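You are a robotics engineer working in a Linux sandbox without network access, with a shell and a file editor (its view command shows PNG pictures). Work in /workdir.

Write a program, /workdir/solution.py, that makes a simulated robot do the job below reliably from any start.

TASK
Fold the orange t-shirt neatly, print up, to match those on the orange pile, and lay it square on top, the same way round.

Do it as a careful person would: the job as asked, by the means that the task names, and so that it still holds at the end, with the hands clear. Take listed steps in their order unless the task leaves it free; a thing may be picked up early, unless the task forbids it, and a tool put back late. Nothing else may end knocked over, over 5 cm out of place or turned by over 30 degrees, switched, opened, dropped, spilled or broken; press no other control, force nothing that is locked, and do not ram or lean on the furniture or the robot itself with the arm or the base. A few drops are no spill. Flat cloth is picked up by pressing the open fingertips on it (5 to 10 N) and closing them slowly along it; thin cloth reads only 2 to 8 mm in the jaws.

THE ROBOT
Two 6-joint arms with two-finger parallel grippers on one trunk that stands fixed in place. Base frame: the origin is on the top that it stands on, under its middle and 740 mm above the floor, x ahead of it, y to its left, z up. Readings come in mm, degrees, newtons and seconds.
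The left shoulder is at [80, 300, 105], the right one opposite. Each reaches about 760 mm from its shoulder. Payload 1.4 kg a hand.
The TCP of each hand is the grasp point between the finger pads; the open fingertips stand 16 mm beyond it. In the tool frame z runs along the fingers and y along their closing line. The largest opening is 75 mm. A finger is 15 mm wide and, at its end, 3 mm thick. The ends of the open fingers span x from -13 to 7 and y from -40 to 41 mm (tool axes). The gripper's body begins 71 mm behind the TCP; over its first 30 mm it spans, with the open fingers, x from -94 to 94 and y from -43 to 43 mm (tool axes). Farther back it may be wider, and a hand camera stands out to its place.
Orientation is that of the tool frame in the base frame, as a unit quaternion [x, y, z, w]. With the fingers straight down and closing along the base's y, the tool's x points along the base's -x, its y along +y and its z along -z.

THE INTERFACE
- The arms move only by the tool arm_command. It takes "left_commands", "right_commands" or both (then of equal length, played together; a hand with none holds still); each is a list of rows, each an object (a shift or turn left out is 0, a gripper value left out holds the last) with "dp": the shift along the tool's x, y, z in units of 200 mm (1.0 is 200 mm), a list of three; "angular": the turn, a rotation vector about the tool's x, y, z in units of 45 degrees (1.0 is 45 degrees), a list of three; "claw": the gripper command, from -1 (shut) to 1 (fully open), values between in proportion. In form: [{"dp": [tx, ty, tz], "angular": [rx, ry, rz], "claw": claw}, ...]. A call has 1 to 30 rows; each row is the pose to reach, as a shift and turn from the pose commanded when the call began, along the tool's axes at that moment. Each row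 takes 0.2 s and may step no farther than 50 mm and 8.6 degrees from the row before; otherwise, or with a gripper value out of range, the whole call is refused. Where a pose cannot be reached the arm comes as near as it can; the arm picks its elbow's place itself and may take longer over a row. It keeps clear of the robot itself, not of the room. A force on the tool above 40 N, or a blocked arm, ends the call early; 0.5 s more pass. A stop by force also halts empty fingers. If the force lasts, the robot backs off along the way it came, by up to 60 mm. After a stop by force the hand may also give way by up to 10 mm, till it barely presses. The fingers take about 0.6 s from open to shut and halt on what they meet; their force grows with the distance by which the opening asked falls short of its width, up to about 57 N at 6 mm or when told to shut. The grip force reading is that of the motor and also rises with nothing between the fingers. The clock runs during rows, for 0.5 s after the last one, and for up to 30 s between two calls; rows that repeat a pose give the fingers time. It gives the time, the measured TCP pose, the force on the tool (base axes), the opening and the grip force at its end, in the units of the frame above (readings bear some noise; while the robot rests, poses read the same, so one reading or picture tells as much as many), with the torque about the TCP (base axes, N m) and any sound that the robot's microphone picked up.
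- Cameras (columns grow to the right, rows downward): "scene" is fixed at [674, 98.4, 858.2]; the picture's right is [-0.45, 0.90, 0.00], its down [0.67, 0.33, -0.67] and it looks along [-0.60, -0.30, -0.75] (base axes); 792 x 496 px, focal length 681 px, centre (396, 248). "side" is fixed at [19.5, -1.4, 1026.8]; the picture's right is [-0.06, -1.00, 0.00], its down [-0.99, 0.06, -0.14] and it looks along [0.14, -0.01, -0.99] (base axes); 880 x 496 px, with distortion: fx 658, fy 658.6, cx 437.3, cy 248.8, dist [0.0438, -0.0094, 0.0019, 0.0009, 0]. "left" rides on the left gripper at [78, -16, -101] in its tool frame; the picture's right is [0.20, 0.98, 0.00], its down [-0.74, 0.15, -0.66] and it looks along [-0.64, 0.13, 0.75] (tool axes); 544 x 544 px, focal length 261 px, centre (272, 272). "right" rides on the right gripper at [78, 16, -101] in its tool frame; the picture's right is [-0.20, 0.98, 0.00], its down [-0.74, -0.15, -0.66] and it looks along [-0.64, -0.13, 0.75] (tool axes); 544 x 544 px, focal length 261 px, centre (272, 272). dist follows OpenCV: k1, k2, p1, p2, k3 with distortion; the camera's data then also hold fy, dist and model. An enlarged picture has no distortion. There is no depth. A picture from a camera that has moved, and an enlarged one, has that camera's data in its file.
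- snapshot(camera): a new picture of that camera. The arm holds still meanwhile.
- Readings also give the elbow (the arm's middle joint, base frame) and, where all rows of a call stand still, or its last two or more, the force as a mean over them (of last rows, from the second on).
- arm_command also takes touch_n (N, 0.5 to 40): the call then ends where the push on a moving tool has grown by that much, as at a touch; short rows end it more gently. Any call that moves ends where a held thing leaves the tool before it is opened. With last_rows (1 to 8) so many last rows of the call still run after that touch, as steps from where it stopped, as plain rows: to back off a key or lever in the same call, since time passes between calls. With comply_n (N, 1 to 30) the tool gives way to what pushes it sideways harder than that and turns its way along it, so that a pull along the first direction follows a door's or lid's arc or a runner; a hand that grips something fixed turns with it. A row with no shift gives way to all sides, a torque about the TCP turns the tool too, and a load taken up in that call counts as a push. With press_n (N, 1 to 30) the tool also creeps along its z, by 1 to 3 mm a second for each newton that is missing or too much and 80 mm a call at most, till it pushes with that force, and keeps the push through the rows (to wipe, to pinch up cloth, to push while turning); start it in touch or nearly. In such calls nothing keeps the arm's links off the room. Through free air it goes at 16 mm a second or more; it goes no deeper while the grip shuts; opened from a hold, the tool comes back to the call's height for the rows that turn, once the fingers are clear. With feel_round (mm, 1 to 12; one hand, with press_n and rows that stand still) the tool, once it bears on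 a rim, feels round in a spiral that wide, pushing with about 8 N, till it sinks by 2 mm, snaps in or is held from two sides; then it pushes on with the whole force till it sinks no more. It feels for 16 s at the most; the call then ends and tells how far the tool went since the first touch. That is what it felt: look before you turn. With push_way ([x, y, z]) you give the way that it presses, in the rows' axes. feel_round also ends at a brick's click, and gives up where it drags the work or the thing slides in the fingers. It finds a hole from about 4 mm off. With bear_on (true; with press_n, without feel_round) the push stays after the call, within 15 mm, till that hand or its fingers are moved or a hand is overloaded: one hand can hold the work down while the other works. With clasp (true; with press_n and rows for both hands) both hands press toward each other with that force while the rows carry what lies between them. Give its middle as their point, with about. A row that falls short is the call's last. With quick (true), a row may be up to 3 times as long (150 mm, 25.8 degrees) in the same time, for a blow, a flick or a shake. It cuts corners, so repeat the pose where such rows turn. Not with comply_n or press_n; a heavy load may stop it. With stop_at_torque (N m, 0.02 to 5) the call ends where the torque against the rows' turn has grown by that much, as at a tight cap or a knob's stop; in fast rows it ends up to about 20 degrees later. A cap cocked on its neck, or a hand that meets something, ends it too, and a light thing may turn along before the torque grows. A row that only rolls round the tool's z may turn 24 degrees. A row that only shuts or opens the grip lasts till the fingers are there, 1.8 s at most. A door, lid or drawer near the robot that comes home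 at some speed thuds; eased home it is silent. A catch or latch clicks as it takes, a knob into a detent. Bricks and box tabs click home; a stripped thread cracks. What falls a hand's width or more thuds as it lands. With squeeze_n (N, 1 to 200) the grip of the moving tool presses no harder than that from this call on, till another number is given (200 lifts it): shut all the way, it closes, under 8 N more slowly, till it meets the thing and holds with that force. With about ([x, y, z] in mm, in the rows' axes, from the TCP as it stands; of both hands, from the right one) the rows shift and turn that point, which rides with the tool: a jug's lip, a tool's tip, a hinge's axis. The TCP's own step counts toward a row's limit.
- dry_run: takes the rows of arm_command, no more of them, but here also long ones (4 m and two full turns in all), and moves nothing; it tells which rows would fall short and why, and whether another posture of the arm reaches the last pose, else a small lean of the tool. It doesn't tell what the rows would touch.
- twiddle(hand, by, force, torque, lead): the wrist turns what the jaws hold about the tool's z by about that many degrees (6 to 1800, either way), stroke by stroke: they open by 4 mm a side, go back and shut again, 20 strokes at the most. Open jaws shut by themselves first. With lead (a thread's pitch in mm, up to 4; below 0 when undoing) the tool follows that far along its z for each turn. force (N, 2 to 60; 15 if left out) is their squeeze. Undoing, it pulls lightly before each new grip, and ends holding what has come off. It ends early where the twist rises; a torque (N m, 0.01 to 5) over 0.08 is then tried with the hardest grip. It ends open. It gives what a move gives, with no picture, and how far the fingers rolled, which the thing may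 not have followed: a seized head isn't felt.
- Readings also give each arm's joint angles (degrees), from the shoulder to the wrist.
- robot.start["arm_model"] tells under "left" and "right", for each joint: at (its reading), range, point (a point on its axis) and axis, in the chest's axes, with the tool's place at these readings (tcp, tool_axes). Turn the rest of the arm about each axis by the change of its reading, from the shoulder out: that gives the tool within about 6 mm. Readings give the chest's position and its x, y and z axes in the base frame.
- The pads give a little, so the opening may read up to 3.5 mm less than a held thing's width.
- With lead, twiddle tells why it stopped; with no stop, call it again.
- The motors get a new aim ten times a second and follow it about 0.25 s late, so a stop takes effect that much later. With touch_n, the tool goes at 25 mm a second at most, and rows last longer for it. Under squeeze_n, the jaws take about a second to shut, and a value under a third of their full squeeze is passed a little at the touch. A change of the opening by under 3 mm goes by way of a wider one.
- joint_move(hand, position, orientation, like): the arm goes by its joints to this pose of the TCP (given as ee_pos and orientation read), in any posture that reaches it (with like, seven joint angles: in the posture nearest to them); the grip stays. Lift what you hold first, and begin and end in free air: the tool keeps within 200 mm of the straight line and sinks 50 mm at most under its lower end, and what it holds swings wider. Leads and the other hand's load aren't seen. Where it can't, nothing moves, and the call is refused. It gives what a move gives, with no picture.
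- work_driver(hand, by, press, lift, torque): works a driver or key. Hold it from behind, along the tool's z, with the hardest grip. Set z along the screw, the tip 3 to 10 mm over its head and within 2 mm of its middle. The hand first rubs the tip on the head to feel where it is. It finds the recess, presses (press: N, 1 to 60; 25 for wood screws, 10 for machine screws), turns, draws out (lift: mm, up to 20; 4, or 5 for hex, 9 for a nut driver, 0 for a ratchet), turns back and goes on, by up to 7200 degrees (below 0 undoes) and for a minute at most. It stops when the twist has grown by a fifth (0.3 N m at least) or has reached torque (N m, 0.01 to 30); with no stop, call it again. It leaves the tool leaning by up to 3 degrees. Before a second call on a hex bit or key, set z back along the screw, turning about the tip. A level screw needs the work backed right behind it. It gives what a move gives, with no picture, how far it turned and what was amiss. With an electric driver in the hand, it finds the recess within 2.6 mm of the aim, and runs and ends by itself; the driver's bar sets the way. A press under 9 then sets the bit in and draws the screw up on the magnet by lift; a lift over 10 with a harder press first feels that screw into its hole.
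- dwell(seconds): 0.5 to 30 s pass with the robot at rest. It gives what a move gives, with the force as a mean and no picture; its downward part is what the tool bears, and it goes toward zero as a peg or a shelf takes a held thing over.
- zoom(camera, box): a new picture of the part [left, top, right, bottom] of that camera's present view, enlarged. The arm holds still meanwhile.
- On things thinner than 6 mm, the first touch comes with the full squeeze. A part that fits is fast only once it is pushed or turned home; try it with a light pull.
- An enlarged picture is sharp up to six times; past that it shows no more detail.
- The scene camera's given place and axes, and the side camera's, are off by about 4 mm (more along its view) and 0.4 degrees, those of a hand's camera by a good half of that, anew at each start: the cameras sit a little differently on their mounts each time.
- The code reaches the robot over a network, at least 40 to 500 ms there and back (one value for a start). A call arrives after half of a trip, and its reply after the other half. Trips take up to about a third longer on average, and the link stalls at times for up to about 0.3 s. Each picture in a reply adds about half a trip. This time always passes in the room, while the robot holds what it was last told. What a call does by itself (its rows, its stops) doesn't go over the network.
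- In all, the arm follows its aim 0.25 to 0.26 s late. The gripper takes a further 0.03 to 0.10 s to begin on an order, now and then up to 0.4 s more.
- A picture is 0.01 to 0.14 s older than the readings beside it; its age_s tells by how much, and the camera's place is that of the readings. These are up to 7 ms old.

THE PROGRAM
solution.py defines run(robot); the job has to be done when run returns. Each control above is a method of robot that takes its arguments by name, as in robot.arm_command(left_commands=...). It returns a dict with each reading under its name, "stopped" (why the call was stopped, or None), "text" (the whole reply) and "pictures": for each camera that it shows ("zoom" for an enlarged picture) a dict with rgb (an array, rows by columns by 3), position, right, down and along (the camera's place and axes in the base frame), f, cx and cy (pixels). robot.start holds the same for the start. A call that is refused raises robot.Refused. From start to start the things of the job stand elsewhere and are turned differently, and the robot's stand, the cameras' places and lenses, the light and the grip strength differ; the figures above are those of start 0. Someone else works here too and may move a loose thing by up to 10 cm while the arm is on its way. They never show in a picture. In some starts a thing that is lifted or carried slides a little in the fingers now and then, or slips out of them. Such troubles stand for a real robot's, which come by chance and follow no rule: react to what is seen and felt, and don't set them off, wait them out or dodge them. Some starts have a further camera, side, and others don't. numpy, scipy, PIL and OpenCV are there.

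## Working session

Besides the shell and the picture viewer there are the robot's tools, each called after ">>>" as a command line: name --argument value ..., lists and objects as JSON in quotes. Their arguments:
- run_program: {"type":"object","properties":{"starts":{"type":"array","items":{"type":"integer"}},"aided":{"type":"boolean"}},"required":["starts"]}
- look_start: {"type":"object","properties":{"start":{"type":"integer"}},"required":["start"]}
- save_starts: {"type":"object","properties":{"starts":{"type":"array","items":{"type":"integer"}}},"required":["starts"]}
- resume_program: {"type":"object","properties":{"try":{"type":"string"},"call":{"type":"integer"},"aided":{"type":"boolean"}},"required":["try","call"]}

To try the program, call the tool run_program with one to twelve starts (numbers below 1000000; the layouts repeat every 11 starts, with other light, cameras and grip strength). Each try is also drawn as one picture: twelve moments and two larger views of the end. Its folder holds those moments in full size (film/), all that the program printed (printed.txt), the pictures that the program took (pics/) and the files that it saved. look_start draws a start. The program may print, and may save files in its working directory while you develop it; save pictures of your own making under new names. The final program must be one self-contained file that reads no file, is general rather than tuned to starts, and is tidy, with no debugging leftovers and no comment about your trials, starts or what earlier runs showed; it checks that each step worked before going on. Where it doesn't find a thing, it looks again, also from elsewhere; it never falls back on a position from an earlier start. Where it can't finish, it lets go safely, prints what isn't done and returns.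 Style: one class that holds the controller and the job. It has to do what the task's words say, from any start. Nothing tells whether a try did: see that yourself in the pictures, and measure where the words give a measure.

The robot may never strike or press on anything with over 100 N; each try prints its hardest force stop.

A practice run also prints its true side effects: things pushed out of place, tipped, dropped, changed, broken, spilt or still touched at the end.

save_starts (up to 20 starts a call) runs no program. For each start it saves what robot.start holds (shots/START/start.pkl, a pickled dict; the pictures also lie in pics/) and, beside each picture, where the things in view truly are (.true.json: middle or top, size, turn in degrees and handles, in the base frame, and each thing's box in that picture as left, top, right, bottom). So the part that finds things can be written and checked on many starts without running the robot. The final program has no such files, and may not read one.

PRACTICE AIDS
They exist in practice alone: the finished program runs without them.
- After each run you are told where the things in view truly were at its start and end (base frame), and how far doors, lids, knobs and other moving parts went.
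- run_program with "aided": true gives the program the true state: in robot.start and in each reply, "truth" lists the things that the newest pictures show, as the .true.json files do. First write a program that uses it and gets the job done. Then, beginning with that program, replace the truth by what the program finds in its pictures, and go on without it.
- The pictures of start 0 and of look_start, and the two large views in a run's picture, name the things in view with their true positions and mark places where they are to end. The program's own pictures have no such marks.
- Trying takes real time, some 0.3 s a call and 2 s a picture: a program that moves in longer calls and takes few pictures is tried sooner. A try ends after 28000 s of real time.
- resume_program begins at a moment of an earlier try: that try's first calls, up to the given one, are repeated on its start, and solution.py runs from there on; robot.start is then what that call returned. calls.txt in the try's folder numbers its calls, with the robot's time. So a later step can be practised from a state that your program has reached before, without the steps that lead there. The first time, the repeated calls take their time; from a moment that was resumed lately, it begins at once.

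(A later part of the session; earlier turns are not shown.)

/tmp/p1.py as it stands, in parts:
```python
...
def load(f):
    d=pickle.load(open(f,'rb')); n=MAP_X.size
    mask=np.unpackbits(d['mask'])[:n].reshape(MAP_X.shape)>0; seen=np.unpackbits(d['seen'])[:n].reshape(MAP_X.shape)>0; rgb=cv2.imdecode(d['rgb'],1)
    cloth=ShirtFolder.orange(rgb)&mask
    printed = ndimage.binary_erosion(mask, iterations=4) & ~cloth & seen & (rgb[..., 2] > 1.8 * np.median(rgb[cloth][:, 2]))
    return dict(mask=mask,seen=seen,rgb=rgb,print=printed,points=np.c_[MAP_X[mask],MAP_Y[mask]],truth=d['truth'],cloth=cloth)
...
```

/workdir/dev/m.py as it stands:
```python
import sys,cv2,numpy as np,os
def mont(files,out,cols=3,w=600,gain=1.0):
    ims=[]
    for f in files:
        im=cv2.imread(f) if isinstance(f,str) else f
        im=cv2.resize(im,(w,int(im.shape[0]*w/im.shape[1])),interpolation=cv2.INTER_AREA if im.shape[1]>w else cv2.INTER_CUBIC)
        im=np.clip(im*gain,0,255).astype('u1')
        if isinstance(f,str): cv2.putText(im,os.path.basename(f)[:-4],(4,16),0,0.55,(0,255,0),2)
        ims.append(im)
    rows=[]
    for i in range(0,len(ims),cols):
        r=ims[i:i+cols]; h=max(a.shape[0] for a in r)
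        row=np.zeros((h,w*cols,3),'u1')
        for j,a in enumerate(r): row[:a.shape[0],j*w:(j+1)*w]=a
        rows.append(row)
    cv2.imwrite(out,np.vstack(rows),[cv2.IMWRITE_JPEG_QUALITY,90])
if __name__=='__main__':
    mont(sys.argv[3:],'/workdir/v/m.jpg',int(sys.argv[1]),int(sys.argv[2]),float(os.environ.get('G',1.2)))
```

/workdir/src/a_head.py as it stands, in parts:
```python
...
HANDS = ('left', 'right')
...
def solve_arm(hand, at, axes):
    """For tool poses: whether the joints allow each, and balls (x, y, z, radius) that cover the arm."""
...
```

```bash
cd /workdir && for s in 53 54 55 59 62 63; do echo == $s; grep -E "slabs|push |stopped" runs/038_start$s/log.txt | cut -c1-200 | uniq | awk '!/^   slabs/ || $0!=last {print} /^   slabs/{last=$0}'; done
```

```text
== 53
   slabs [[121, -565, -23], [111, -567, -20]] believed [133.5, -552.6, -19.6]
   located [124.9, -556.1, -18.9] slabs [[121, -565, -23], [111, -567, -20]]
   push -11 109 skew 6 lean 5 from [124.9, -556.1, -18.9]
#165 push/push 1 t=284/1957 r[-38, -518, 24] F[0, 1, -2] w75.1 
#166 push/push 3 t=285/1958 r[-6, -529, 32] F[-3, -3, 0] w75.1 
#167 push/push 3 t=286/1959 r[29, -537, 30] F[-3, -3, 0] w75.1 
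#168 push/push 3 t=288/1961 r[68, -545, 29] F[-3, -5, 0] w75.1 
#169 push/push 3 t=289/1964 r[105, -552, 30] F[-2, -3, 0] w75.1 
#170 push/push 3 t=290/1965 r[74, -553, 103] F[1, 0, -1] w75.1 
   located [222.0, -579.7, -15.7] slabs [[217, -592, -21], [213, -593, -18]]
   push 78 234 skew 3 lean 0 from [222.0, -579.7, -15.7]
#179 push/push 1 t=303/1976 r[193, -729, 32] F[-2, 9, -1] w75.1 
#180 push/push 4 t=304/1977 r[198, -685, 28] F[1, -8, 0] w75.1 
#181 push/push 4 t=306/1979 r[208, -642, 30] F[1, -7, 0] w75.1 
#182 push/push 4 t=307/1981 r[217, -603, 34] F[0, -7, 3] w75.1 
#183 push/push 4 t=308/1984 r[227, -559, 31] F[1, -4, 0] w75.1 
#184 push/push 4 t=310/1986 r[237, -515, 31] F[1, -5, 1] w75.1 
#185 push/push 4 t=311/1988 r[249, -470, 32] F[2, -4, 2] w75.1 
#186 push/push 3 t=312/1989 r[245, -499, 101] F[1, 0, -1] w75.1 
   located [281.8, -365.2, -16.6] slabs [[284, -382, -18], [283, -371, -17]]
   push 78 203 skew 4 lean 5 from [281.8, -365.2, -16.6]
#195 push/push 1 t=326/2002 r[248, -513, 22] F[-1, 1, -2] w75.1 
#196 push/push 3 t=328/2003 r[255, -477, 29] F[1, -4, 0] w75.1 
#197 push/push 3 t=329/2004 r[267, -444, 30] F[2, -5, 0] w75.1 
#198 push/push 3 t=330/2006 r[277, -404, 30] F[2, -4, 1] w75.1 
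#199 push/push 3 t=331/2008 r[286, -363, 30] F[2, -3, 0] w75.1 
#200 push/push 3 t=332/2010 r[294, -322, 29] F[2, -3, 2] w75.1 
#201 push/push 3 t=334/2012 r[301, -281, 28] F[3, -2, 1] w75.1 
#202 push/push 3 t=335/2014 r[303, -312, 101] F[0, 0, 0] w75.1 
   located [347.7, -184.3, -16.5] slabs [[353, -190, -19], [350, -181, -18]]
   slabs [[353, -190, -19], [350, -181, -18]] believed [347.7, -184.3, -16.5]
   slabs [[366, -180, -14], [364, -167, -12]] believed [347.7, -184.3, -16.5]
   push -108 227 skew -2 lean 5 from [347.7, -184.3, -16.5]
#310 push/push 1 t=471/2844 r[399, -42, 29] F[-5, -5, -1] w75.1 
#311 push/push 3 t=472/2848 r[383, -79, 26] F[6, 6, 0] w75.1 
#312 push/push 3 t=474/2856 r[369, -119, 27] F[5, 4, 0] w75.1 
#313 push/push 3 t=475/2866 r[357, -160, 28] F[4, 5, 0] w75.1 
#314 push/push 4 t=476/2876 r[343, -201, 27] F[4, 4, 1] w75.1 
#315 push/push 3 t=477/2885 r[330, -242, 27] F[4, 4, 0] w75.1 
#316 push/push 3 t=478/2894 r[316, -287, 27] F[3, 3, 0] w75.1 
#317 push/push 4 t=480/2901 r[328, -261, 126] F[0, 0, -2] w75.1 
   located [266.1, -400.0, -26.2] slabs [[289, -391, -24], [285, -391, -23]]
   push -108 193 skew 7 lean 5 from [266.1, -400.0, -26.2]
#327 push/push 1 t=499/2912 r[311, -257, 18] F[-1, 0, -3] w75.1 
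#328 push/push 3 t=500/2915 r[306, -288, 29] F[4, 2, 0] w75.1 
#329 push/push 3 t=502/2924 r[296, -323, 27] F[3, 2, 1] w75.1 
#330 push/push 3 t=503/2933 r[284, -362, 26] F[5, 1, 0] w75.1 
#331 push/push 3 t=504/2943 r[272, -399, 27] F[4, 1, 1] w75.1 
#332 push/push 3 t=505/2952 r[257, -438, 26] F[3, 1, 3] w75.1 
#333 push/push 3 t=506/2960 r[241, -472, 26] F[-1, 4, 3] w75.1 
#334 push/push 4 t=508/2966 r[260, -449, 123] F[0, -1, -2] w75.1 
   located [211.0, -595.3, -25.3] slabs [[226, -588, -24], [221, -588, -22]]
   push 161 94 skew 6 lean -5 from [211.0, -595.3, -25.3]
#345 push/push 1 t=527/2978 r[366, -654, 34] F[-5, 6, -1] w75.1 
#346 push/push 4 t=529/2983 r[329, -634, 27] F[7, -6, 1] w75.1 
#347 push/push 4 t=530/2991 r[290, -620, 29] F[5, -5, 2] w75.1 
#348 push/push 4 t=532/3000 r[248, -608, 30] F[4, -4, 1] w75.1 
#349 push/push 4 t=533/3007 r[274, -623, 138] F[-4, 4, -2] w75.1 
   located [113.7, -570.8, -22.8] slabs [[129, -567, -21], [123, -564, -20]]
== 54
   slabs [[186, -527, 28], [180, -536, 30]] believed [169.2, -563.5, 30.5]
   located [174.5, -551.5, 31.9] slabs [[186, -527, 28], [180, -536, 30]]
   push 38 165 skew 7 lean 5 from [174.5, -551.5, 31.9]
#139 push/push 1 t=231/1661 r[43, -657, 32] F[0, 4, -1] w75.0 
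#140 push/push 3 t=232/1662 r[74, -629, 35] F[-2, -5, 0] w75.0 
#141 push/push 3 t=233/1664 r[105, -607, 36] F[-2, -6, 0] w75.0 
#142 push/push 3 t=234/1665 r[135, -584, 37] F[-1, -5, 1] w75.0 
#143 push/push 3 t=236/1667 r[167, -559, 39] F[-3, -6, 6] w75.0 
#144 push/push 3 t=237/1669 r[199, -536, 39] F[0, -6, 5] w75.0 
#145 push/push 3 t=238/1670 r[178, -559, 108] F[1, 0, 0] w75.0 
   located [300.4, -438.4, 39.7] slabs [[286, -431, 40], [298, -429, 40]]
   push 31 129 skew -7 lean 5 from [300.4, -438.4, 39.7]
#154 push/push 1 t=253/1681 r[159, -523, 27] F[-1, -1, -3] w75.0 
#155 push/push 3 t=254/1682 r[193, -508, 36] F[0, -5, 0] w75.0 
#156 push/push 3 t=255/1684 r[226, -487, 39] F[-1, -5, 9] w75.0 
#157 push/push 3 t=256/1686 r[265, -467, 40] F[-5, 0, 8] w75.0 
#158 push/push 3 t=257/1688 r[298, -446, 40] F[-8, 1, 8] w75.0 
#159 push/push 3 t=259/1689 r[285, -462, 105] F[2, 0, 0] w75.0 
   located [406.7, -368.4, 37.3] slabs [[377, -373, 41], [404, -365, 39]]
   push 107 196 skew -19 lean 0 from [406.7, -368.4, 37.3]
#168 push/push 1 t=272/1699 r[459, -516, 33] F[-6, 4, -1] w75.0 
#169 push/push 3 t=273/1700 r[437, -477, 22] F[7, -4, 0] w75.0 
#170 push/push 3 t=274/1702 r[428, -444, 26] F[7, -4, 0] w75.0 
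#171 push/push 3 t=275/1703 r[418, -406, 27] F[6, -3, 1] w75.0 
#172 push/push 3 t=276/1705 r[407, -368, 28] F[6, -3, 1] w75.0 
#173 push/push 3 t=278/1706 r[396, -331, 28] F[5, -2, 0] w75.0 
#174 push/push 3 t=279/1708 r[383, -292, 26] F[6, -2, 1] w75.0 
#175 push/push 3 t=280/1709 r[401, -322, 100] F[0, 0, -1] w75.0 
   located [321.6, -188.7, 36.3] slabs [[296, -218, 35], [321, -198, 36]]
   slabs [[296, -218, 35], [321, -198, 36]] believed [321.6, -188.7, 36.3]
   slabs [[292, -216, 33], [317, -197, 34]] believed [321.6, -188.7, 36.3]
   push -86 197 skew -32 lean 5 from [321.6, -188.7, 36.3]
#228 push/push 1 t=352/2088 r[311, -22, 24] F[-1, -2, 0] w74.5 
#229 push/push 3 t=353/2093 r[309, -58, 27] F[2, 4, 0] w74.5 
#230 push/push 3 t=354/2107 r[313, -96, 25] F[2, 5, 0] w74.5 
#231 push/push 3 t=355/2122 r[316, -136, 27] F[3, 6, 0] w74.5 
#232 push/push 3 t=357/2139 r[319, -176, 27] F[3, 5, 0] w74.5 
#233 push/push 3 t=358/2153 r[321, -216, 26] F[2, 3, -1] w74.5 
#234 push/push 3 t=359/2168 r[324, -256, 26] F[3, 3, 1] w74.5 
#235 push/push 4 t=360/2178 r[328, -219, 126] F[1, 0, -2] w74.5 
   located [376.4, -374.2, 35.9] slabs [[345, -380, 28], [367, -367, 31]]
   push 121 57 skew -3 lean 0 from [376.4, -374.2, 35.9]
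#248 push/push 1 t=381/2196 r[459, -503, 33] F[-6, 3, 0] w74.5 
#249 push/push 3 t=382/2198 r[432, -472, 23] F[7, -3, 1] w74.5 
#250 push/push 3 t=384/2208 r[422, -448, 26] F[7, -5, 0] w74.5 
#251 push/push 3 t=385/2221 r[407, -422, 28] F[6, -4, 0] w74.5 
#252 push/push 4 t=386/2227 r[423, -446, 121] F[0, 0, -3] w74.5 
   located [346.1, -330.2, 40.8] slabs [[317, -345, 35], [337, -327, 37]]
   push -127 153 skew 12 lean -5 from [346.1, -330.2, 40.8]
#262 push/push 1 t=399/2237 r[451, -191, 26] F[-5, -1, -1] w74.5 
#263 push/push 3 t=400/2239 r[425, -222, 25] F[7, 2, 0] w74.5 
#264 push/push 3 t=401/2251 r[406, -250, 25] F[5, 1, 0] w74.5 
#265 push/push 3 t=402/2263 r[381, -281, 25] F[6, 1, 0] w74.5 
#266 push/push 3 t=403/2274 r[361, -313, 26] F[5, 0, 0] w74.5 
#267 push/push 3 t=404/2287 r[338, -345, 27] F[6, 0, 0] w74.5 
#268 push/push 4 t=406/2298 r[362, -322, 126] F[0, -1, -1] w74.5 
   located [236.4, -448.7, 32.9] slabs [[242, -421, 29], [236, -428, 29]]
   push -127 119 skew 19 lean 5 from [236.4, -448.7, 32.9]
#278 push/push 1 t=423/2428 r[344, -308, 20] F[-1, 0, -1] w74.5 
#279 push/push 3 t=424/2438 r[323, -337, 23] F[5, 1, 0] w74.5 
#280 push/push 3 t=426/2451 r[301, -372, 24] F[5, 0, 0] w74.5 
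#281 push/push 3 t=427/2466 r[275, -402, 23] F[5, 0, 0] w74.5 
#282 push/push 3 t=428/2478 r[250, -433, 23] F[5, -1, 2] w74.5 
#283 push/push 4 t=429/2485 r[275, -412, 121] F[0, 0, 0] w74.5 
   located [136.8, -534.5, 34.4] slabs [[150, -502, 30], [146, -509, 30]]
   push 3 36 skew -30 lean 5 from [136.8, -534.5, 34.4]
#293 push/push 1 t=446/2497 r[-49, -545, 32] F[1, 1, -2] w74.5 
#294 push/push 3 t=447/2499 r[-11, -542, 37] F[-2, -4, 0] w74.5 
#295 push/push 3 t=448/2510 r[25, -545, 34] F[-3, -5, 0] w74.5 
#296 push/push 4 t=450/2518 r[-4, -554, 134] F[1, -1, -1] w74.5 
   located [167.3, -524.3, 39.4] slabs [[174, -494, 34], [172, -500, 34]]
== 55
   slabs [[196, 516, 178], [205, 520, -180]] believed [196.3, 524.1, -178.0]
   located [201.1, 519.8, -178.4] slabs [[196, 516, 178], [205, 520, -180]]
   push 1 70 skew 0 lean 5 from [201.1, 519.8, -178.4]
#133 push/push 1 t=285/1830 l[35, 513, 25] F[-1, 0, -3] w74.9 
#134 push/push 3 t=286/1830 l[68, 521, 35] F[-2, 2, 0] w74.9 
#135 push/push 3 t=288/1832 l[103, 523, 36] F[-5, 2, 8] w74.9 
#136 push/push 3 t=290/1834 l[141, 523, 37] F[-5, 1, 8] w74.5 
#137 push/push 3 t=291/1835 l[113, 529, 104] F[0, 0, 0] w74.9 
   located [273.2, 517.2, -180.1] slabs [[266, 515, 176], [277, 517, 179]]
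   push -81 209 skew 8 lean 5 from [273.2, 517.2, -180.1]
#146 push/push 1 t=308/1848 l[250, 672, 35] F[-2, -6, -1] w74.9 
#147 push/push 3 t=310/1849 l[250, 628, 30] F[3, 8, 0] w74.9 
#148 push/push 3 t=312/1851 l[258, 588, 30] F[3, 6, 0] w74.9 
#149 push/push 3 t=313/1853 l[265, 549, 32] F[2, 6, 0] w74.9 
#150 push/push 3 t=315/1855 l[274, 510, 31] F[1, 5, 1] w74.9 
#151 push/push 3 t=316/1857 l[282, 469, 31] F[3, 4, 0] w74.9 
#152 push/push 3 t=318/1860 l[289, 429, 32] F[2, 4, 2] w74.9 
#153 push/push 3 t=320/1861 l[288, 457, 99] F[0, 0, -1] w74.9 
   located [304.3, 307.6, -175.0] slabs [[289, 314, -175], [307, 309, -177]]
   push -81 169 skew 3 lean 5 from [304.3, 307.6, -175.0]
#162 push/push 1 t=337/1873 l[278, 458, 20] F[-1, -1, -2] w74.9 
#163 push/push 3 t=338/1874 l[287, 422, 29] F[3, 3, 1] w74.9 
#164 push/push 3 t=340/1876 l[295, 383, 27] F[3, 4, 1] w74.9 
#165 push/push 3 t=342/1878 l[302, 340, 27] F[1, 7, 11] w74.9 
#166 push/push 3 t=343/1880 l[309, 298, 27] F[3, 3, 2] w74.9 
#167 push/push 3 t=345/1882 l[313, 254, 27] F[2, 1, 0] w74.9 
#168 push/push 3 t=346/1883 l[317, 285, 99] F[0, -1, 0] w74.9 
   located [313.2, 135.0, -176.8] slabs [[299, 141, -177], [315, 138, -179]]
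   slabs [[299, 141, -177], [315, 138, -179]] believed [313.2, 135.0, -176.8]
   slabs [[299, 141, -177], [315, 138, -178]] believed [313.2, 135.0, -176.8]
   push 98 214 skew 5 lean 5 from [313.2, 135.0, -176.8]
#276 push/push 1 t=525/2875 l[336, -19, 34] F[-3, 5, -1] w74.5 
#277 push/push 3 t=527/2877 l[325, 25, 29] F[3, -6, 0] w74.5 
#278 push/push 3 t=528/2886 l[320, 62, 29] F[3, -5, 0] w74.5 
#279 push/push 3 t=530/2895 l[314, 104, 30] F[4, -4, 0] w74.5 
#280 push/push 3 t=532/2905 l[309, 146, 30] F[2, -4, 0] w74.5 
#281 push/push 3 t=533/2916 l[303, 188, 29] F[3, -5, 0] w74.5 
#282 push/push 3 t=535/2927 l[298, 231, 29] F[2, -3, 0] w74.5 
#283 push/push 4 t=537/2936 l[310, 200, 130] F[0, 1, -1] w74.5 
   located [298.8, 341.9, -184.4] slabs [[290, 343, 176], [302, 339, 174]]
   push 112 201 skew 26 lean 5 from [298.8, 341.9, -184.4]
#293 push/push 1 t=560/2949 l[356, 194, 21] F[-1, 0, -2] w74.5 
#294 push/push 3 t=561/2952 l[343, 227, 28] F[3, -2, 1] w74.5 
#295 push/push 3 t=563/2963 l[330, 262, 27] F[4, -3, 0] w74.5 
#296 push/push 3 t=565/2974 l[316, 299, 27] F[4, -3, 2] w74.5 
#297 push/push 3 t=566/2987 l[300, 339, 26] F[4, -1, 0] w74.5 
#298 push/push 3 t=568/2998 l[284, 376, 27] F[5, -1, 1] w74.5 
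#299 push/push 3 t=569/3008 l[268, 414, 25] F[4, -1, 1] w74.5 
#300 push/push 4 t=571/3016 l[287, 389, 126] F[0, 1, -1] w74.5 
   located [237.6, 527.8, -183.8] slabs [[235, 521, 176], [243, 522, 174]]
   push -178 36 skew 5 lean 5 from [237.6, 527.8, -183.8]
#311 push/push 1 t=596/3042 l[405, 535, 31] F[-6, -3, -1] w74.5 
#312 push/push 3 t=597/3048 l[365, 529, 24] F[7, 4, 0] w74.5 
#313 push/push 3 t=599/3057 l[331, 530, 28] F[6, 3, 0] w74.5 
#314 push/push 4 t=600/3063 l[361, 533, 128] F[-3, 0, -1] w74.5 
   located [199.7, 519.7, -178.2] slabs [[204, 512, -180], [207, 515, -180]]
== 59
   slabs [[263, 504, 179], [271, 509, -178]] believed [265.7, 508.1, -175.4]
   located [267.1, 500.9, -175.6] slabs [[263, 504, 179], [271, 509, -178]]
   push -78 214 skew 7 lean 5 from [267.1, 500.9, -175.6]
#160 push/push 1 t=260/1786 l[236, 651, 26] F[-2, -5, -2] w74.9 
#161 push/push 3 t=261/1787 l[241, 611, 26] F[2, 7, 0] w74.9 
#162 push/push 3 t=263/1788 l[248, 571, 26] F[2, 5, 0] w74.9 
#163 push/push 3 t=264/1790 l[259, 532, 28] F[2, 6, 0] w74.9 
#164 push/push 3 t=265/1791 l[270, 494, 29] F[2, 5, 0] w74.9 
#165 push/push 3 t=266/1793 l[279, 451, 29] F[2, 4, 1] w74.9 
#166 push/push 3 t=267/1794 l[288, 408, 27] F[3, 3, 1] w74.9 
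#167 push/push 3 t=269/1796 l[287, 436, 98] F[0, 0, -1] w74.9 
   located [306.4, 288.8, -171.4] slabs [[298, 293, -173], [313, 292, -174]]
   push -85 174 skew -4 lean 5 from [306.4, 288.8, -171.4]
#176 push/push 1 t=282/1806 l[292, 438, 19] F[-1, -1, -2] w74.9 
#177 push/push 3 t=284/1807 l[298, 402, 29] F[3, 4, 1] w74.9 
#178 push/push 3 t=285/1809 l[305, 363, 27] F[3, 4, 2] w74.9 
#179 push/push 3 t=286/1811 l[307, 316, 25] F[3, 3, 0] w74.9 
#180 push/push 3 t=287/1813 l[312, 274, 26] F[4, 3, 2] w74.9 
#181 push/push 3 t=288/1814 l[311, 229, 26] F[1, 2, 1] w74.9 
#182 push/push 3 t=290/1816 l[317, 259, 100] F[0, -1, 0] w74.9 
   located [319.1, 113.9, -172.5] slabs [[310, 113, -174], [325, 115, -175]]
   slabs [[310, 113, -174], [325, 115, -175]] believed [319.1, 113.9, -172.5]
   push 11 25 skew 3 lean 5 from [319.1, 113.9, -172.5]
#290 push/push 1 t=420/2639 l[156, 84, 22] F[0, 0, -3] w74.9 
#291 push/push 3 t=421/2640 l[186, 94, 25] F[-1, 0, -3] w74.9 
#292 push/push 3 t=422/2646 l[214, 100, 28] F[-2, 2, -2] w74.9 
#293 push/push 4 t=424/2651 l[190, 79, 134] F[1, 0, -2] w74.9 
   located [341.1, 117.7, -177.6] slabs [[331, 115, -177], [346, 114, -178]]
   push 101 214 skew 8 lean 0 from [341.1, 117.7, -177.6]
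#303 push/push 1 t=438/2662 l[371, -31, 31] F[-5, 7, -2] w74.9 
#304 push/push 3 t=439/2665 l[357, 10, 24] F[4, -6, 1] w74.9 
#305 push/push 3 t=441/2675 l[352, 47, 27] F[4, -6, 1] w74.9 
#306 push/push 3 t=442/2685 l[345, 87, 27] F[4, -6, 2] w74.9 
#307 push/push 3 t=443/2695 l[337, 127, 28] F[3, -5, 2] w74.9 
#308 push/push 3 t=444/2705 l[330, 169, 28] F[4, -4, 0] w74.9 
#309 push/push 3 t=446/2715 l[323, 211, 28] F[3, -3, 0] w74.9 
#310 push/push 4 t=447/2722 l[335, 184, 125] F[1, 0, -2] w74.9 
   located [317.3, 323.2, -180.6] slabs [[316, 318, 178], [326, 317, 176]]
   push 108 184 skew 18 lean 5 from [317.3, 323.2, -180.6]
#320 push/push 1 t=466/2735 l[364, 174, 21] F[-2, 1, -2] w74.9 
#321 push/push 4 t=467/2738 l[351, 212, 26] F[3, -4, 0] w74.9 
#322 push/push 4 t=469/2748 l[339, 253, 28] F[3, -4, 0] w74.9 
#323 push/push 4 t=470/2758 l[326, 295, 26] F[4, -4, 0] w74.9 
#324 push/push 4 t=471/2769 l[311, 340, 25] F[4, -1, 1] w74.9 
#325 push/push 4 t=473/2781 l[296, 384, 25] F[4, -1, 0] w74.9 
#326 push/push 4 t=474/2785 l[314, 357, 125] F[0, 1, -1] w74.9 
   located [288.3, 493.1, -180.0] slabs [[285, 491, 178], [295, 491, 177]]
   push 177 21 skew -2 lean 0 from [288.3, 493.1, -180.0]
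#337 push/push 1 t=493/2796 l[456, 485, 30] F[-6, -3, -1] w74.9 
#338 push/push 3 t=494/2798 l[423, 481, 24] F[8, 2, 1] w74.9 
#339 push/push 3 t=495/2805 l[398, 486, 25] F[7, 2, 1] w74.9 
#340 push/push 4 t=497/2808 l[424, 489, 129] F[1, 0, -1] w74.9 
   located [263.2, 489.4, -175.6] slabs [[268, 487, -180], [271, 488, -179]]
== 62
   slabs [[248, -518, -3], [240, -520, -1]] believed [215.0, -553.2, -2.2]
   located [227.1, -542.9, -2.3] slabs [[248, -518, -3], [240, -520, -1]]
   push -2 34 skew 0 lean 5 from [227.1, -542.9, -2.3]
#158 push/push 1 t=324/1900 r[61, -534, 25] F[0, 1, -2] w75.2 
#159 push/push 3 t=325/1901 r[98, -534, 29] F[-1, 0, -3] w75.2 
#160 push/push 3 t=327/1902 r[135, -532, 29] F[-1, 1, -1] w75.2 
#161 push/push 3 t=328/1904 r[103, -549, 107] F[0, 0, -1] w75.2 
   located [271.6, -534.5, 0.6] slabs [[285, -508, 0], [278, -513, 3]]
   push 80 221 skew -9 lean 5 from [271.6, -534.5, 0.6]
#170 push/push 1 t=344/1914 r[246, -689, 30] F[-2, 7, 0] w75.2 
#171 push/push 3 t=345/1915 r[249, -640, 22] F[3, -7, 1] w75.2 
#172 push/push 3 t=347/1916 r[257, -601, 25] F[2, -8, 3] w75.2 
#173 push/push 3 t=348/1918 r[266, -561, 29] F[2, -6, 5] w75.2 
#174 push/push 3 t=350/1920 r[275, -523, 29] F[1, -6, 2] w75.2 
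#175 push/push 3 t=351/1923 r[284, -480, 28] F[1, -7, 7] w75.2 
#176 push/push 3 t=353/1925 r[289, -432, 24] F[4, -4, 1] w75.2 
#177 push/push 3 t=354/1927 r[289, -464, 94] F[0, 0, -1] w75.2 
   located [301.5, -310.2, 2.5] slabs [[307, -303, 4], [299, -303, 5]]
   push 80 177 skew -11 lean 5 from [301.5, -310.2, 2.5]
#186 push/push 1 t=370/1940 r[275, -459, 19] F[-1, 0, -3] w75.2 
#187 push/push 3 t=372/1941 r[284, -422, 28] F[3, -4, 2] w75.2 
#188 push/push 3 t=373/1944 r[293, -382, 28] F[1, -3, 1] w75.2 
#189 push/push 3 t=375/1946 r[300, -337, 25] F[4, -3, 0] w75.2 
#190 push/push 3 t=376/1948 r[305, -291, 24] F[5, -2, 0] w75.2 
#191 push/push 3 t=378/1951 r[310, -248, 24] F[1, -1, 0] w75.2 
#192 push/push 3 t=379/1952 r[317, -280, 95] F[0, 0, 0] w75.2 
   located [308.5, -119.0, 1.6] slabs [[316, -132, 3], [310, -131, 3]]
   push -9 22 skew -10 lean 5 from [308.5, -119.0, 1.6]
#201 push/push 1 t=397/1965 r[143, -94, 27] F[-1, -1, -3] w75.2 
#202 push/push 3 t=399/1966 r[173, -103, 32] F[-2, -2, -2] w75.2 
#203 push/push 3 t=400/1968 r[202, -111, 32] F[-3, -3, -1] w75.2 
#204 push/push 3 t=402/1970 r[177, -86, 110] F[1, 0, -1] w75.2 
   located [333.8, -121.1, 1.7] slabs [[342, -133, 3], [335, -133, 4]]
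   slabs [[342, -133, 3], [335, -133, 4]] believed [333.8, -121.1, 1.7]
   slabs [[342, -133, 3], [335, -132, 3]] believed [333.8, -121.1, 1.7]
   slabs [[342, -133, 2], [335, -132, 3]] believed [333.8, -121.1, 1.7]
   slabs [[348, -135, 3], [342, -134, 3]] believed [333.8, -121.1, 1.7]
   push -99 235 skew -11 lean 0 from [333.8, -121.1, 1.7]
#315 push/push 1 t=579/2831 r[360, 31, 32] F[-5, -6, -1] w74.8 
#316 push/push 3 t=581/2833 r[350, -10, 26] F[4, 6, 0] w74.8 
#317 push/push 3 t=582/2840 r[346, -44, 27] F[4, 5, 1] w75.2 
#318 push/push 3 t=584/2847 r[340, -82, 26] F[4, 3, 0] w74.8 
#319 push/push 3 t=585/2854 r[332, -121, 27] F[4, 6, 1] w74.8 
#320 push/push 3 t=587/2861 r[327, -159, 28] F[4, 4, 1] w75.2 
#321 push/push 3 t=588/2869 r[322, -197, 29] F[3, 5, 4] w75.2 
#322 push/push 3 t=590/2876 r[318, -235, 29] F[4, 5, 6] w74.8 
#323 push/push 4 t=592/2879 r[327, -206, 128] F[1, 0, -1] w74.8 
   located [298.2, -369.2, -7.0] slabs [[305, -352, -6], [302, -347, -6]]
   push -113 187 skew -16 lean 5 from [298.2, -369.2, -7.0]
#335 push/push 1 t=616/2892 r[361, -221, 25] F[-3, 0, -2] w74.8 
#336 push/push 4 t=618/2897 r[342, -257, 30] F[5, 3, 0] w75.2 
#337 push/push 4 t=620/2907 r[325, -298, 29] F[4, 2, 0] w74.8 
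#338 push/push 4 t=622/2916 r[310, -341, 30] F[5, 2, 2] w74.8 
#339 push/push 4 t=623/2925 r[291, -385, 27] F[5, 2, 2] w74.8 
#340 push/push 4 t=625/2933 r[273, -428, 26] F[5, 1, 1] w74.8 
#341 push/push 4 t=627/2936 r[292, -400, 128] F[0, -1, -2] w74.8 
   located [248.7, -559.4, -4.0] slabs [[266, -531, -5], [263, -526, -5]]
   push 170 24 skew -5 lean 0 from [248.7, -559.4, -4.0]
#354 push/push 1 t=654/2951 r[411, -585, 21] F[1, 0, -1] w74.8 
#355 push/push 3 t=655/2954 r[381, -577, 22] F[8, -5, 0] w75.2 
#356 push/push 3 t=657/2961 r[351, -573, 25] F[7, -4, 0] w75.2 
#357 push/push 4 t=658/2967 r[385, -580, 132] F[-1, 0, -1] w74.8 
   located [209.5, -566.0, -4.8] slabs [[232, -528, -3], [227, -525, -2]]
   push 73 27 skew -11 lean 5 from [209.5, -566.0, -4.8]
#367 push/push 1 t=678/2977 r[166, -720, 30] F[-1, 8, -2] w74.8 
#368 push/push 3 t=679/2979 r[170, -679, 23] F[1, -8, 0] w74.8 
#369 push/push 3 t=681/2984 r[180, -651, 25] F[0, -8, 0] w74.8 
#370 push/push 4 t=682/2992 r[177, -684, 130] F[0, 1, -1] w74.8 
   located [211.3, -555.6, 0.5] slabs [[233, -524, -2], [228, -520, -1]]
== 63
   slabs [[186, -492, 14], [176, -505, 17]] believed [164.6, -511.9, 20.4]
   located [162.4, -505.9, 20.3] slabs [[186, -492, 14], [176, -505, 17]]
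   push 20 122 skew 0 lean 5 from [162.4, -505.9, 20.3]
#149 push/push 1 t=260/1725 r[7, -561, 24] F[1, 1, -2] w75.0 
#150 push/push 3 t=262/1726 r[42, -549, 32] F[-2, -4, 0] w75.0 
#151 push/push 3 t=263/1728 r[79, -538, 32] F[-1, -3, 1] w75.0 
#152 push/push 3 t=264/1730 r[117, -523, 29] F[-1, -4, 1] w75.0 
#153 push/push 3 t=266/1732 r[156, -509, 28] F[-1, -3, 3] w75.0 
#154 push/push 3 t=267/1733 r[129, -527, 103] F[1, 0, 0] w75.0 
   located [271.9, -468.6, 24.2] slabs [[287, -457, 18], [282, -466, 21]]
   push 27 142 skew 3 lean 5 from [271.9, -468.6, 24.2]
#163 push/push 1 t=281/1744 r[122, -543, 22] F[0, 1, -2] w75.0 
#164 push/push 4 t=283/1745 r[161, -526, 30] F[0, -5, 2] w75.0 
#165 push/push 4 t=284/1748 r[200, -508, 33] F[-1, -4, 4] w75.0 
#166 push/push 4 t=286/1750 r[241, -488, 35] F[-4, -4, 11] w75.0 
#167 push/push 4 t=287/1752 r[281, -465, 36] F[-6, 0, 9] w74.8 
#168 push/push 3 t=288/1754 r[263, -483, 103] F[1, 0, 0] w75.0 
   located [395.8, -411.8, 25.8] slabs [[391, -407, 19], [401, -411, 21]]
   push 103 138 skew -12 lean 0 from [395.8, -411.8, 25.8]
#177 push/push 1 t=302/1764 r[434, -560, 31] F[-5, 5, 0] w75.0 
#178 push/push 4 t=303/1765 r[423, -546, 22] F[-6, 5, -1] w75.0 ['stopped in row 4 (right hand): the force on the tool passed its limit at 40 N (the readings are from after the stop); the commanded po
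#179 push/push 4 t=305/1765 r[431, -579, 86] F[-2, 1, -1] w75.0 
   located [395.8, -412.8, 25.1] slabs [[391, -407, 19], [401, -411, 21]]
   push 103 139 skew -11 lean 0 from [395.8, -412.8, 25.1]
#190 push/push 1 t=321/1777 r[433, -562, 27] F[-6, 6, -1] w75.0 
#191 push/push 4 t=322/1778 r[424, -552, 19] F[-8, 6, -2] w75.0 ['stopped in row 3 (right hand): the force on the tool passed its limit at 40 N (the readings are from after the stop); the commanded po
#192 push/push 4 t=324/1778 r[434, -585, 96] F[3, -2, 2] w75.0 
   located [396.1, -412.8, 25.3] slabs [[391, -407, 19], [401, -411, 21]]
   push 103 139 skew -12 lean 0 from [396.1, -412.8, 25.3]
#203 push/push 1 t=340/1790 r[435, -562, 29] F[-6, 5, 0] w75.0 
#204 push/push 4 t=342/1791 r[417, -518, 20] F[6, -5, 1] w75.0 
#205 push/push 4 t=343/1793 r[409, -478, 23] F[5, -5, 0] w75.0 
#206 push/push 4 t=345/1795 r[399, -434, 25] F[5, -4, 1] w75.0 
#207 push/push 4 t=346/1796 r[390, -390, 26] F[5, -2, 1] w75.0 
#208 push/push 3 t=348/1797 r[404, -422, 103] F[-1, 1, -1] w75.0 
   located [363.2, -282.5, 24.5] slabs [[358, -286, 21], [366, -281, 22]]
   push 103 119 skew -11 lean 5 from [363.2, -282.5, 24.5]
#217 push/push 1 t=362/1807 r[396, -432, 20] F[-3, 2, -1] w75.0 
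#218 push/push 3 t=363/1808 r[384, -397, 22] F[5, -2, 0] w75.0 
#219 push/push 3 t=364/1809 r[378, -360, 23] F[4, -3, 0] w75.0 
#220 push/push 3 t=366/1811 r[370, -321, 24] F[5, -2, 1] w75.0 
#221 push/push 3 t=367/1813 r[362, -282, 24] F[6, -2, 0] w75.0 
#222 push/push 3 t=368/1814 r[374, -310, 96] F[1, 0, -1] w75.0 
   located [334.7, -169.5, 25.0] slabs [[326, -177, 20], [335, -175, 21]]
   slabs [[326, -177, 20], [335, -175, 21]] believed [334.7, -169.5, 25.0]
   push -97 159 skew -32 lean 5 from [334.7, -169.5, 25.0]
#331 push/push 1 t=512/2695 r[352, -6, 27] F[-3, -4, -1] w75.0 
#332 push/push 3 t=513/2697 r[344, -44, 26] F[3, 5, 1] w75.0 
#333 push/push 3 t=514/2707 r[343, -79, 29] F[3, 5, 1] w75.0 
#334 push/push 3 t=516/2716 r[338, -117, 28] F[2, 5, 0] w75.0 
#335 push/push 3 t=517/2726 r[333, -157, 27] F[2, 5, 1] w75.0 
#336 push/push 3 t=518/2737 r[326, -199, 26] F[3, 4, 0] w75.0 
#337 push/push 4 t=520/2743 r[337, -167, 126] F[2, 0, 0] w75.0 
   located [319.8, -325.5, 16.3] slabs [[318, -316, 12], [324, -323, 12]]
   push -97 129 skew -24 lean 5 from [319.8, -325.5, 16.3]
#347 push/push 1 t=541/2755 r[336, -162, 21] F[-1, 0, -2] w75.0 
#348 push/push 3 t=542/2757 r[331, -200, 27] F[2, 4, 0] w75.0 
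#349 push/push 3 t=543/2766 r[327, -241, 26] F[3, 4, 0] w75.0 
#350 push/push 3 t=545/2775 r[323, -283, 26] F[4, 2, 0] w75.0 
#351 push/push 3 t=546/2784 r[318, -327, 25] F[4, 3, 2] w75.0 
#352 push/push 4 t=548/2790 r[329, -296, 125] F[0, -1, 0] w75.0 
   located [322.8, -449.4, 18.0] slabs [[325, -436, 12], [331, -442, 13]]
   push -159 170 skew 2 lean -15 from [322.8, -449.4, 18.0]
#364 push/push 1 t=564/2810 r[470, -397, 21] F[-4, 0, -2] w75.0 
#365 push/push 3 t=566/2816 r[437, -406, 26] F[6, 0, 0] w75.0 
#366 push/push 3 t=567/2824 r[402, -421, 28] F[6, 0, 2] w75.0 
#367 push/push 3 t=568/2832 r[367, -438, 29] F[5, 0, 2] w75.0 
#368 push/push 3 t=570/2841 r[330, -455, 29] F[6, -1, 2] w75.0 
#369 push/push 3 t=571/2849 r[292, -473, 30] F[5, -1, 1] w75.0 
#370 push/push 4 t=572/2856 r[314, -463, 127] F[0, -1, -1] w75.0 
   located [150.0, -524.2, 21.1] slabs [[183, -502, 16], [172, -517, 17]]
```

```bash
cd /workdir && grep -h "^edge" runs/038_start56/log.txt runs/03[67]_start{34,45}/log.txt 2>/dev/null; grep -l "leant on" runs/03[4-8]_start*/log.txt; grep -h "leant on" runs/03[6-8]_start*/log.txt | cut -c1-220; sed -n '/^#12[0-9] /p' runs/038_start56/log.txt | cut -c1-140; grep -E "NOTE hold|PINCH" runs/038_start56/log.txt | sed 's/np.float64//g; s/array//g' | tail -4 | cut -c1-400; python3 dev/m.py 2 900 runs/038_start56/z*_lay_*.jpg
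```

```text
edge 550.0 550.0 [118.3, -542.1, 32.5] -1 -1
edge 554.0 554.0 [114.4, -543.4, 32.6] -1 -1
edge 554.0 554.0 [114.6, -543.5, 32.6] -1 -1
edge 550.0 550.0 [116.4, -541.8, 32.4] -1 -1
runs/036_start34/log.txt
runs/036_start42/log.txt
runs/038_start56/log.txt
#88 fold_sides/follow 4 t=174/1162 l[375, 241, 88] F[-22, -2, 1] w5.4 r[402, 59, 85] F[-7, -3, -2] w3.6 ['the left forearm leant on something, up to 31 N', 'hardest press of base, trunk or arm so far: 31 N']
#89 fold_sides/follow 3 t=175/1175 l[368, 240, 92] F[-11, -1, 4] w5.4 r[409, 61, 70] F[3, 3, 0] w3.6 ['the left forearm leant on something, up to 46 N', 'hardest press of base, trunk or arm so far: 46 N', 'stopped in row
#90 attempt/recover 3 t=177/1193 l[370, 242, 94] F[0, 0, 2] w45.4 ['the left forearm leant on something, up to 19 N', 'hardest press of base, trunk or arm so far: 46 N']
#91 recover/attempt 3 t=178/1203 l[378, 243, 190] F[0, 0, -2] w45.4 ['the left forearm leant on something, up to 8 N', 'hardest press of base, trunk or arm so far: 46 N']
#210 fold_sides/follow 4 t=423/2965 l[381, 247, 88] F[-17, -2, 0] w6.1 r[400, 49, 80] F[-1, 0, 0] w4.0 ['the left forearm leant on something, up to 24 N', 'hardest press of base, trunk or arm so far: 46 N']
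#211 fold_sides/follow 3 t=424/2975 l[374, 246, 90] F[-2, 0, 4] w6.1 r[411, 54, 57] F[6, 5, 0] w4.0 ['the left forearm leant on something, up to 46 N', 'hardest press of base, trunk or arm so far: 46 N', 'stopped in row 
#212 attempt/recover 3 t=426/2985 l[375, 247, 91] F[-1, 0, 2] w45.0 ['the left forearm leant on something, up to 10 N', 'hardest press of base, trunk or arm so far: 46 N']
#213 recover/attempt 3 t=427/2992 l[386, 247, 188] F[0, 1, -1] w45.0 ['the left forearm leant on something, up to 6 N', 'hardest press of base, trunk or arm so far: 46 N']
#62 hang_up/hang_up 17 t=129/1118 l[388, 93, 524] F[-2, 0, -6] w4.2 r[385, -91, 537] F[1, 2, 7] w3.0 ['the left forearm leant on something, up to 6 N']
#134 set_aside/fold_sides 7 t=238/1712 l[447, 247, 39] F[1, 0, 1] w44.7 r[452, 42, 24] F[8, 5, 0] w45.1 ['the left forearm leant on something, up to 21 N', 'stopped in row 5 (left hand): the arm was blocked; the commande
#135 attempt/recover 3 t=240/1720 l[447, 247, 39] F[1, 1, 0] w44.7 ['the left forearm leant on something, up to 7 N']
#136 recover/attempt 4 t=241/1730 l[459, 248, 194] F[0, 0, -1] w44.7 ['the left forearm leant on something, up to 6 N']
#120 pinch/pinch 16 t=216/1520 l[408, -21, 44] F[-6, 7, -2] w6.5 r[224, -81, 36] F[1, -1, -3] w4.2 
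#121 set_aside/fold_sides 30 t=223/1586 l[280, 233, 398] F[0, 0, 3] w4.4 r[262, 25, 389] F[0, -2, -3] w4.1 
#122 set_aside/fold_sides 1 t=224/1596 l[269, 242, 396] F[0, -1, 3] w4.4 r[273, 35, 387] F[2, 1, 3] w4.1 
#123 fold_sides/follow 1 t=225/1604 l[271, 244, 395] F[0, -1, 2] w4.4 r[276, 38, 391] F[-2, -3, -7] w4.1 
#124 fold_sides/follow 2 t=227/1614 l[259, 247, 358] F[-1, 2, 3] w4.4 r[267, 40, 371] F[0, -1, 0] w4.1 
#125 fold_sides/follow 3 t=228/1625 l[225, 243, 322] F[0, 2, 2] w4.4 r[222, 40, 299] F[1, 4, 5] w4.1 
#126 fold_sides/follow 3 t=229/1636 l[210, 245, 270] F[0, -2, 1] w4.4 r[218, 41, 287] F[0, 0, 1] w4.1 
#127 fold_sides/follow 4 t=231/1649 l[270, 249, 208] F[0, 0, 2] w4.2 r[276, 41, 208] F[0, 1, 2] w4.1 
#128 fold_sides/follow 4 t=232/1662 l[342, 242, 153] F[0, 1, 3] w4.2 r[344, 39, 146] F[0, 0, 3] w4.1 
#129 fold_sides/follow 4 t=234/1675 l[390, 245, 73] F[-4, -1, 0] w4.2 r[400, 41, 81] F[-1, 1, 2] w4.1 
   NOTE hold {'line': ([331.00093818, -44.20551315,  23.21955558]), 'side': -1, 'left': {'along': (84.27199037106456), 'spare': (2.608195929168137), 'error': ([0.41716963, 7.93909575]), 'yaw': (-2.1316282072803006e-14)}, 'right': {'along': (-104.18154972903285), 'spare': (0.00033178339832023367), 'error': ([-1.15710117, -8.0216234 ]), 'yaw': (0.0)}}
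   PINCH None ('left', [465, 243], 28, [26, 14])
   PINCH None ('right', [265, -150], 91, [0, 0])
   PINCH None ('right', [368, -36], -25, [0, 0])
```

View /workdir/v/m.jpg

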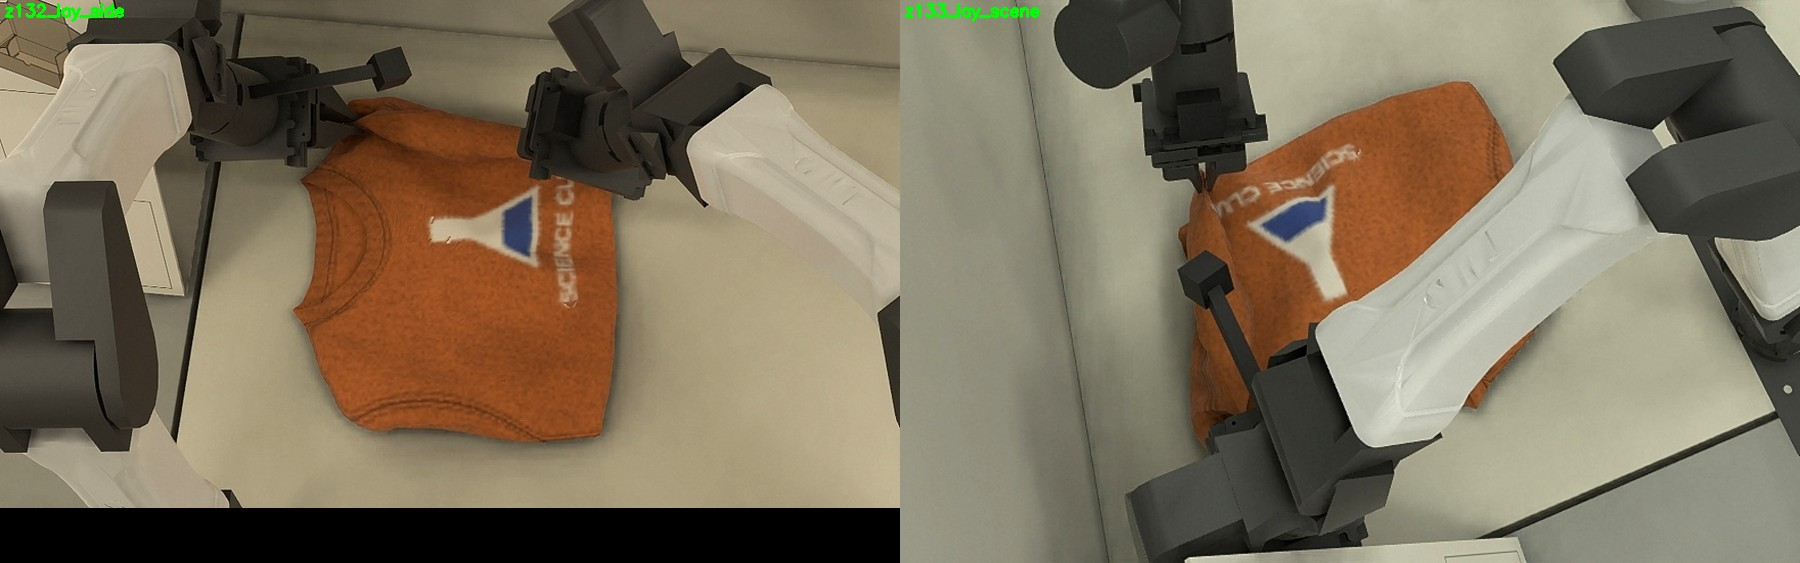

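```bash
cd /workdir && sed -n '128,142p' runs/038_start56/calls.txt | cut -c1-400; ls runs/038_start56/film runs/038_start56/pics | head -30; python3 - <<'E'
import pickle,glob,numpy as np
exec(''.join(open('/workdir/src/'+f).read() for f in ('a_head.py','b_motion.py','c_vision.py','d_job.py')))
d=pickle.load(open('runs/038_start56/z132_lay_side.pkl','rb'))
for h in HANDS:
    at,ax=d['pose'][h]; print(h,at,np.round(ax,2).tolist())
    ok,b=solve_arm(h,at[None],ax[None]); print(np.int_(b[0]).tolist())
E
```

```text
128 232.5 s arm_command
129 233.9 s arm_command
130 235.3 s arm_command
131 236.2 s arm_command
132 236.4 s zoom
133 236.7 s zoom
134 238.4 s arm_command
135 239.7 s arm_command
136 241.2 s arm_command
137 242.5 s arm_command
138 244.0 s arm_command
139 245.4 s joint_move
140 246.9 s joint_move
141 247.1 s snapshot
142 247.4 s snapshot
runs/038_start56/film:
00_0s.png
01_18s.png
02_38s.png
03_55s.png
04_78s.png
05_101s.png
06_122s.png
07_158s.png
08_187s.png
09_216s.png
10_261s.png
11_304s.png

runs/038_start56/pics:
000_left.json
000_left.png
000_right.json
000_right.png
000_scene.json
000_scene.png
000_side.json
000_side.png
008_side.json
008_side.png
009_scene.json
009_scene.png
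010_side.json
010_side.png
011_scene.json
left [434.6 244.9  41.7] [[-0.06, -0.95, 0.32], [-0.97, -0.02, -0.24], [0.24, -0.32, -0.92]]
[[79, 301, 105, 42], [93, 302, 169, 42], [107, 304, 234, 42], [121, 305, 298, 42], [134, 306, 363, 42], [134, 306, 363, 42], [180, 310, 341, 42], [225, 314, 319, 42], [270, 317, 297, 42], [315, 321, 275, 42], [361, 325, 254, 42], [384, 327, 183, 35], [455, 333, 206, 35], [384, 327, 183, 36], [403, 312, 127, 36], [439, 337, 106, 22], [386, 336, 88, 22], [440, 270, 107, 22], [387, 269, 89, 22], [398, 247, 148, 20], [413, 191, 158, 20], [427, 262, 61, 18], [436, 246, 36, 18]]
right [431.4  44.5  36.2] [[0.05, -0.98, 0.21], [-0.88, 0.06, 0.47], [-0.47, -0.21, -0.85]]
[[74, -286, 105, 42], [102, -261, 159, 42], [130, -235, 213, 42], [158, -210, 267, 42], [185, -185, 322, 42], [185, -185, 322, 42], [222, -152, 310, 42], [258, -118, 298, 42], [294, -85, 287, 42], [330, -52, 275, 42], [367, -19, 263, 42], [393, 4, 198, 35], [442, 48, 235, 35], [393, 4, 198, 36], [406, 33, 146, 36], [437, 70, 146, 22], [383, 74, 134, 22], [444, 20, 102, 22], [389, 24, 90, 22], [409, -29, 118, 20], [398, -72, 81, 20], [425, 43, 63, 18], [432, 49, 33, 18]]
```

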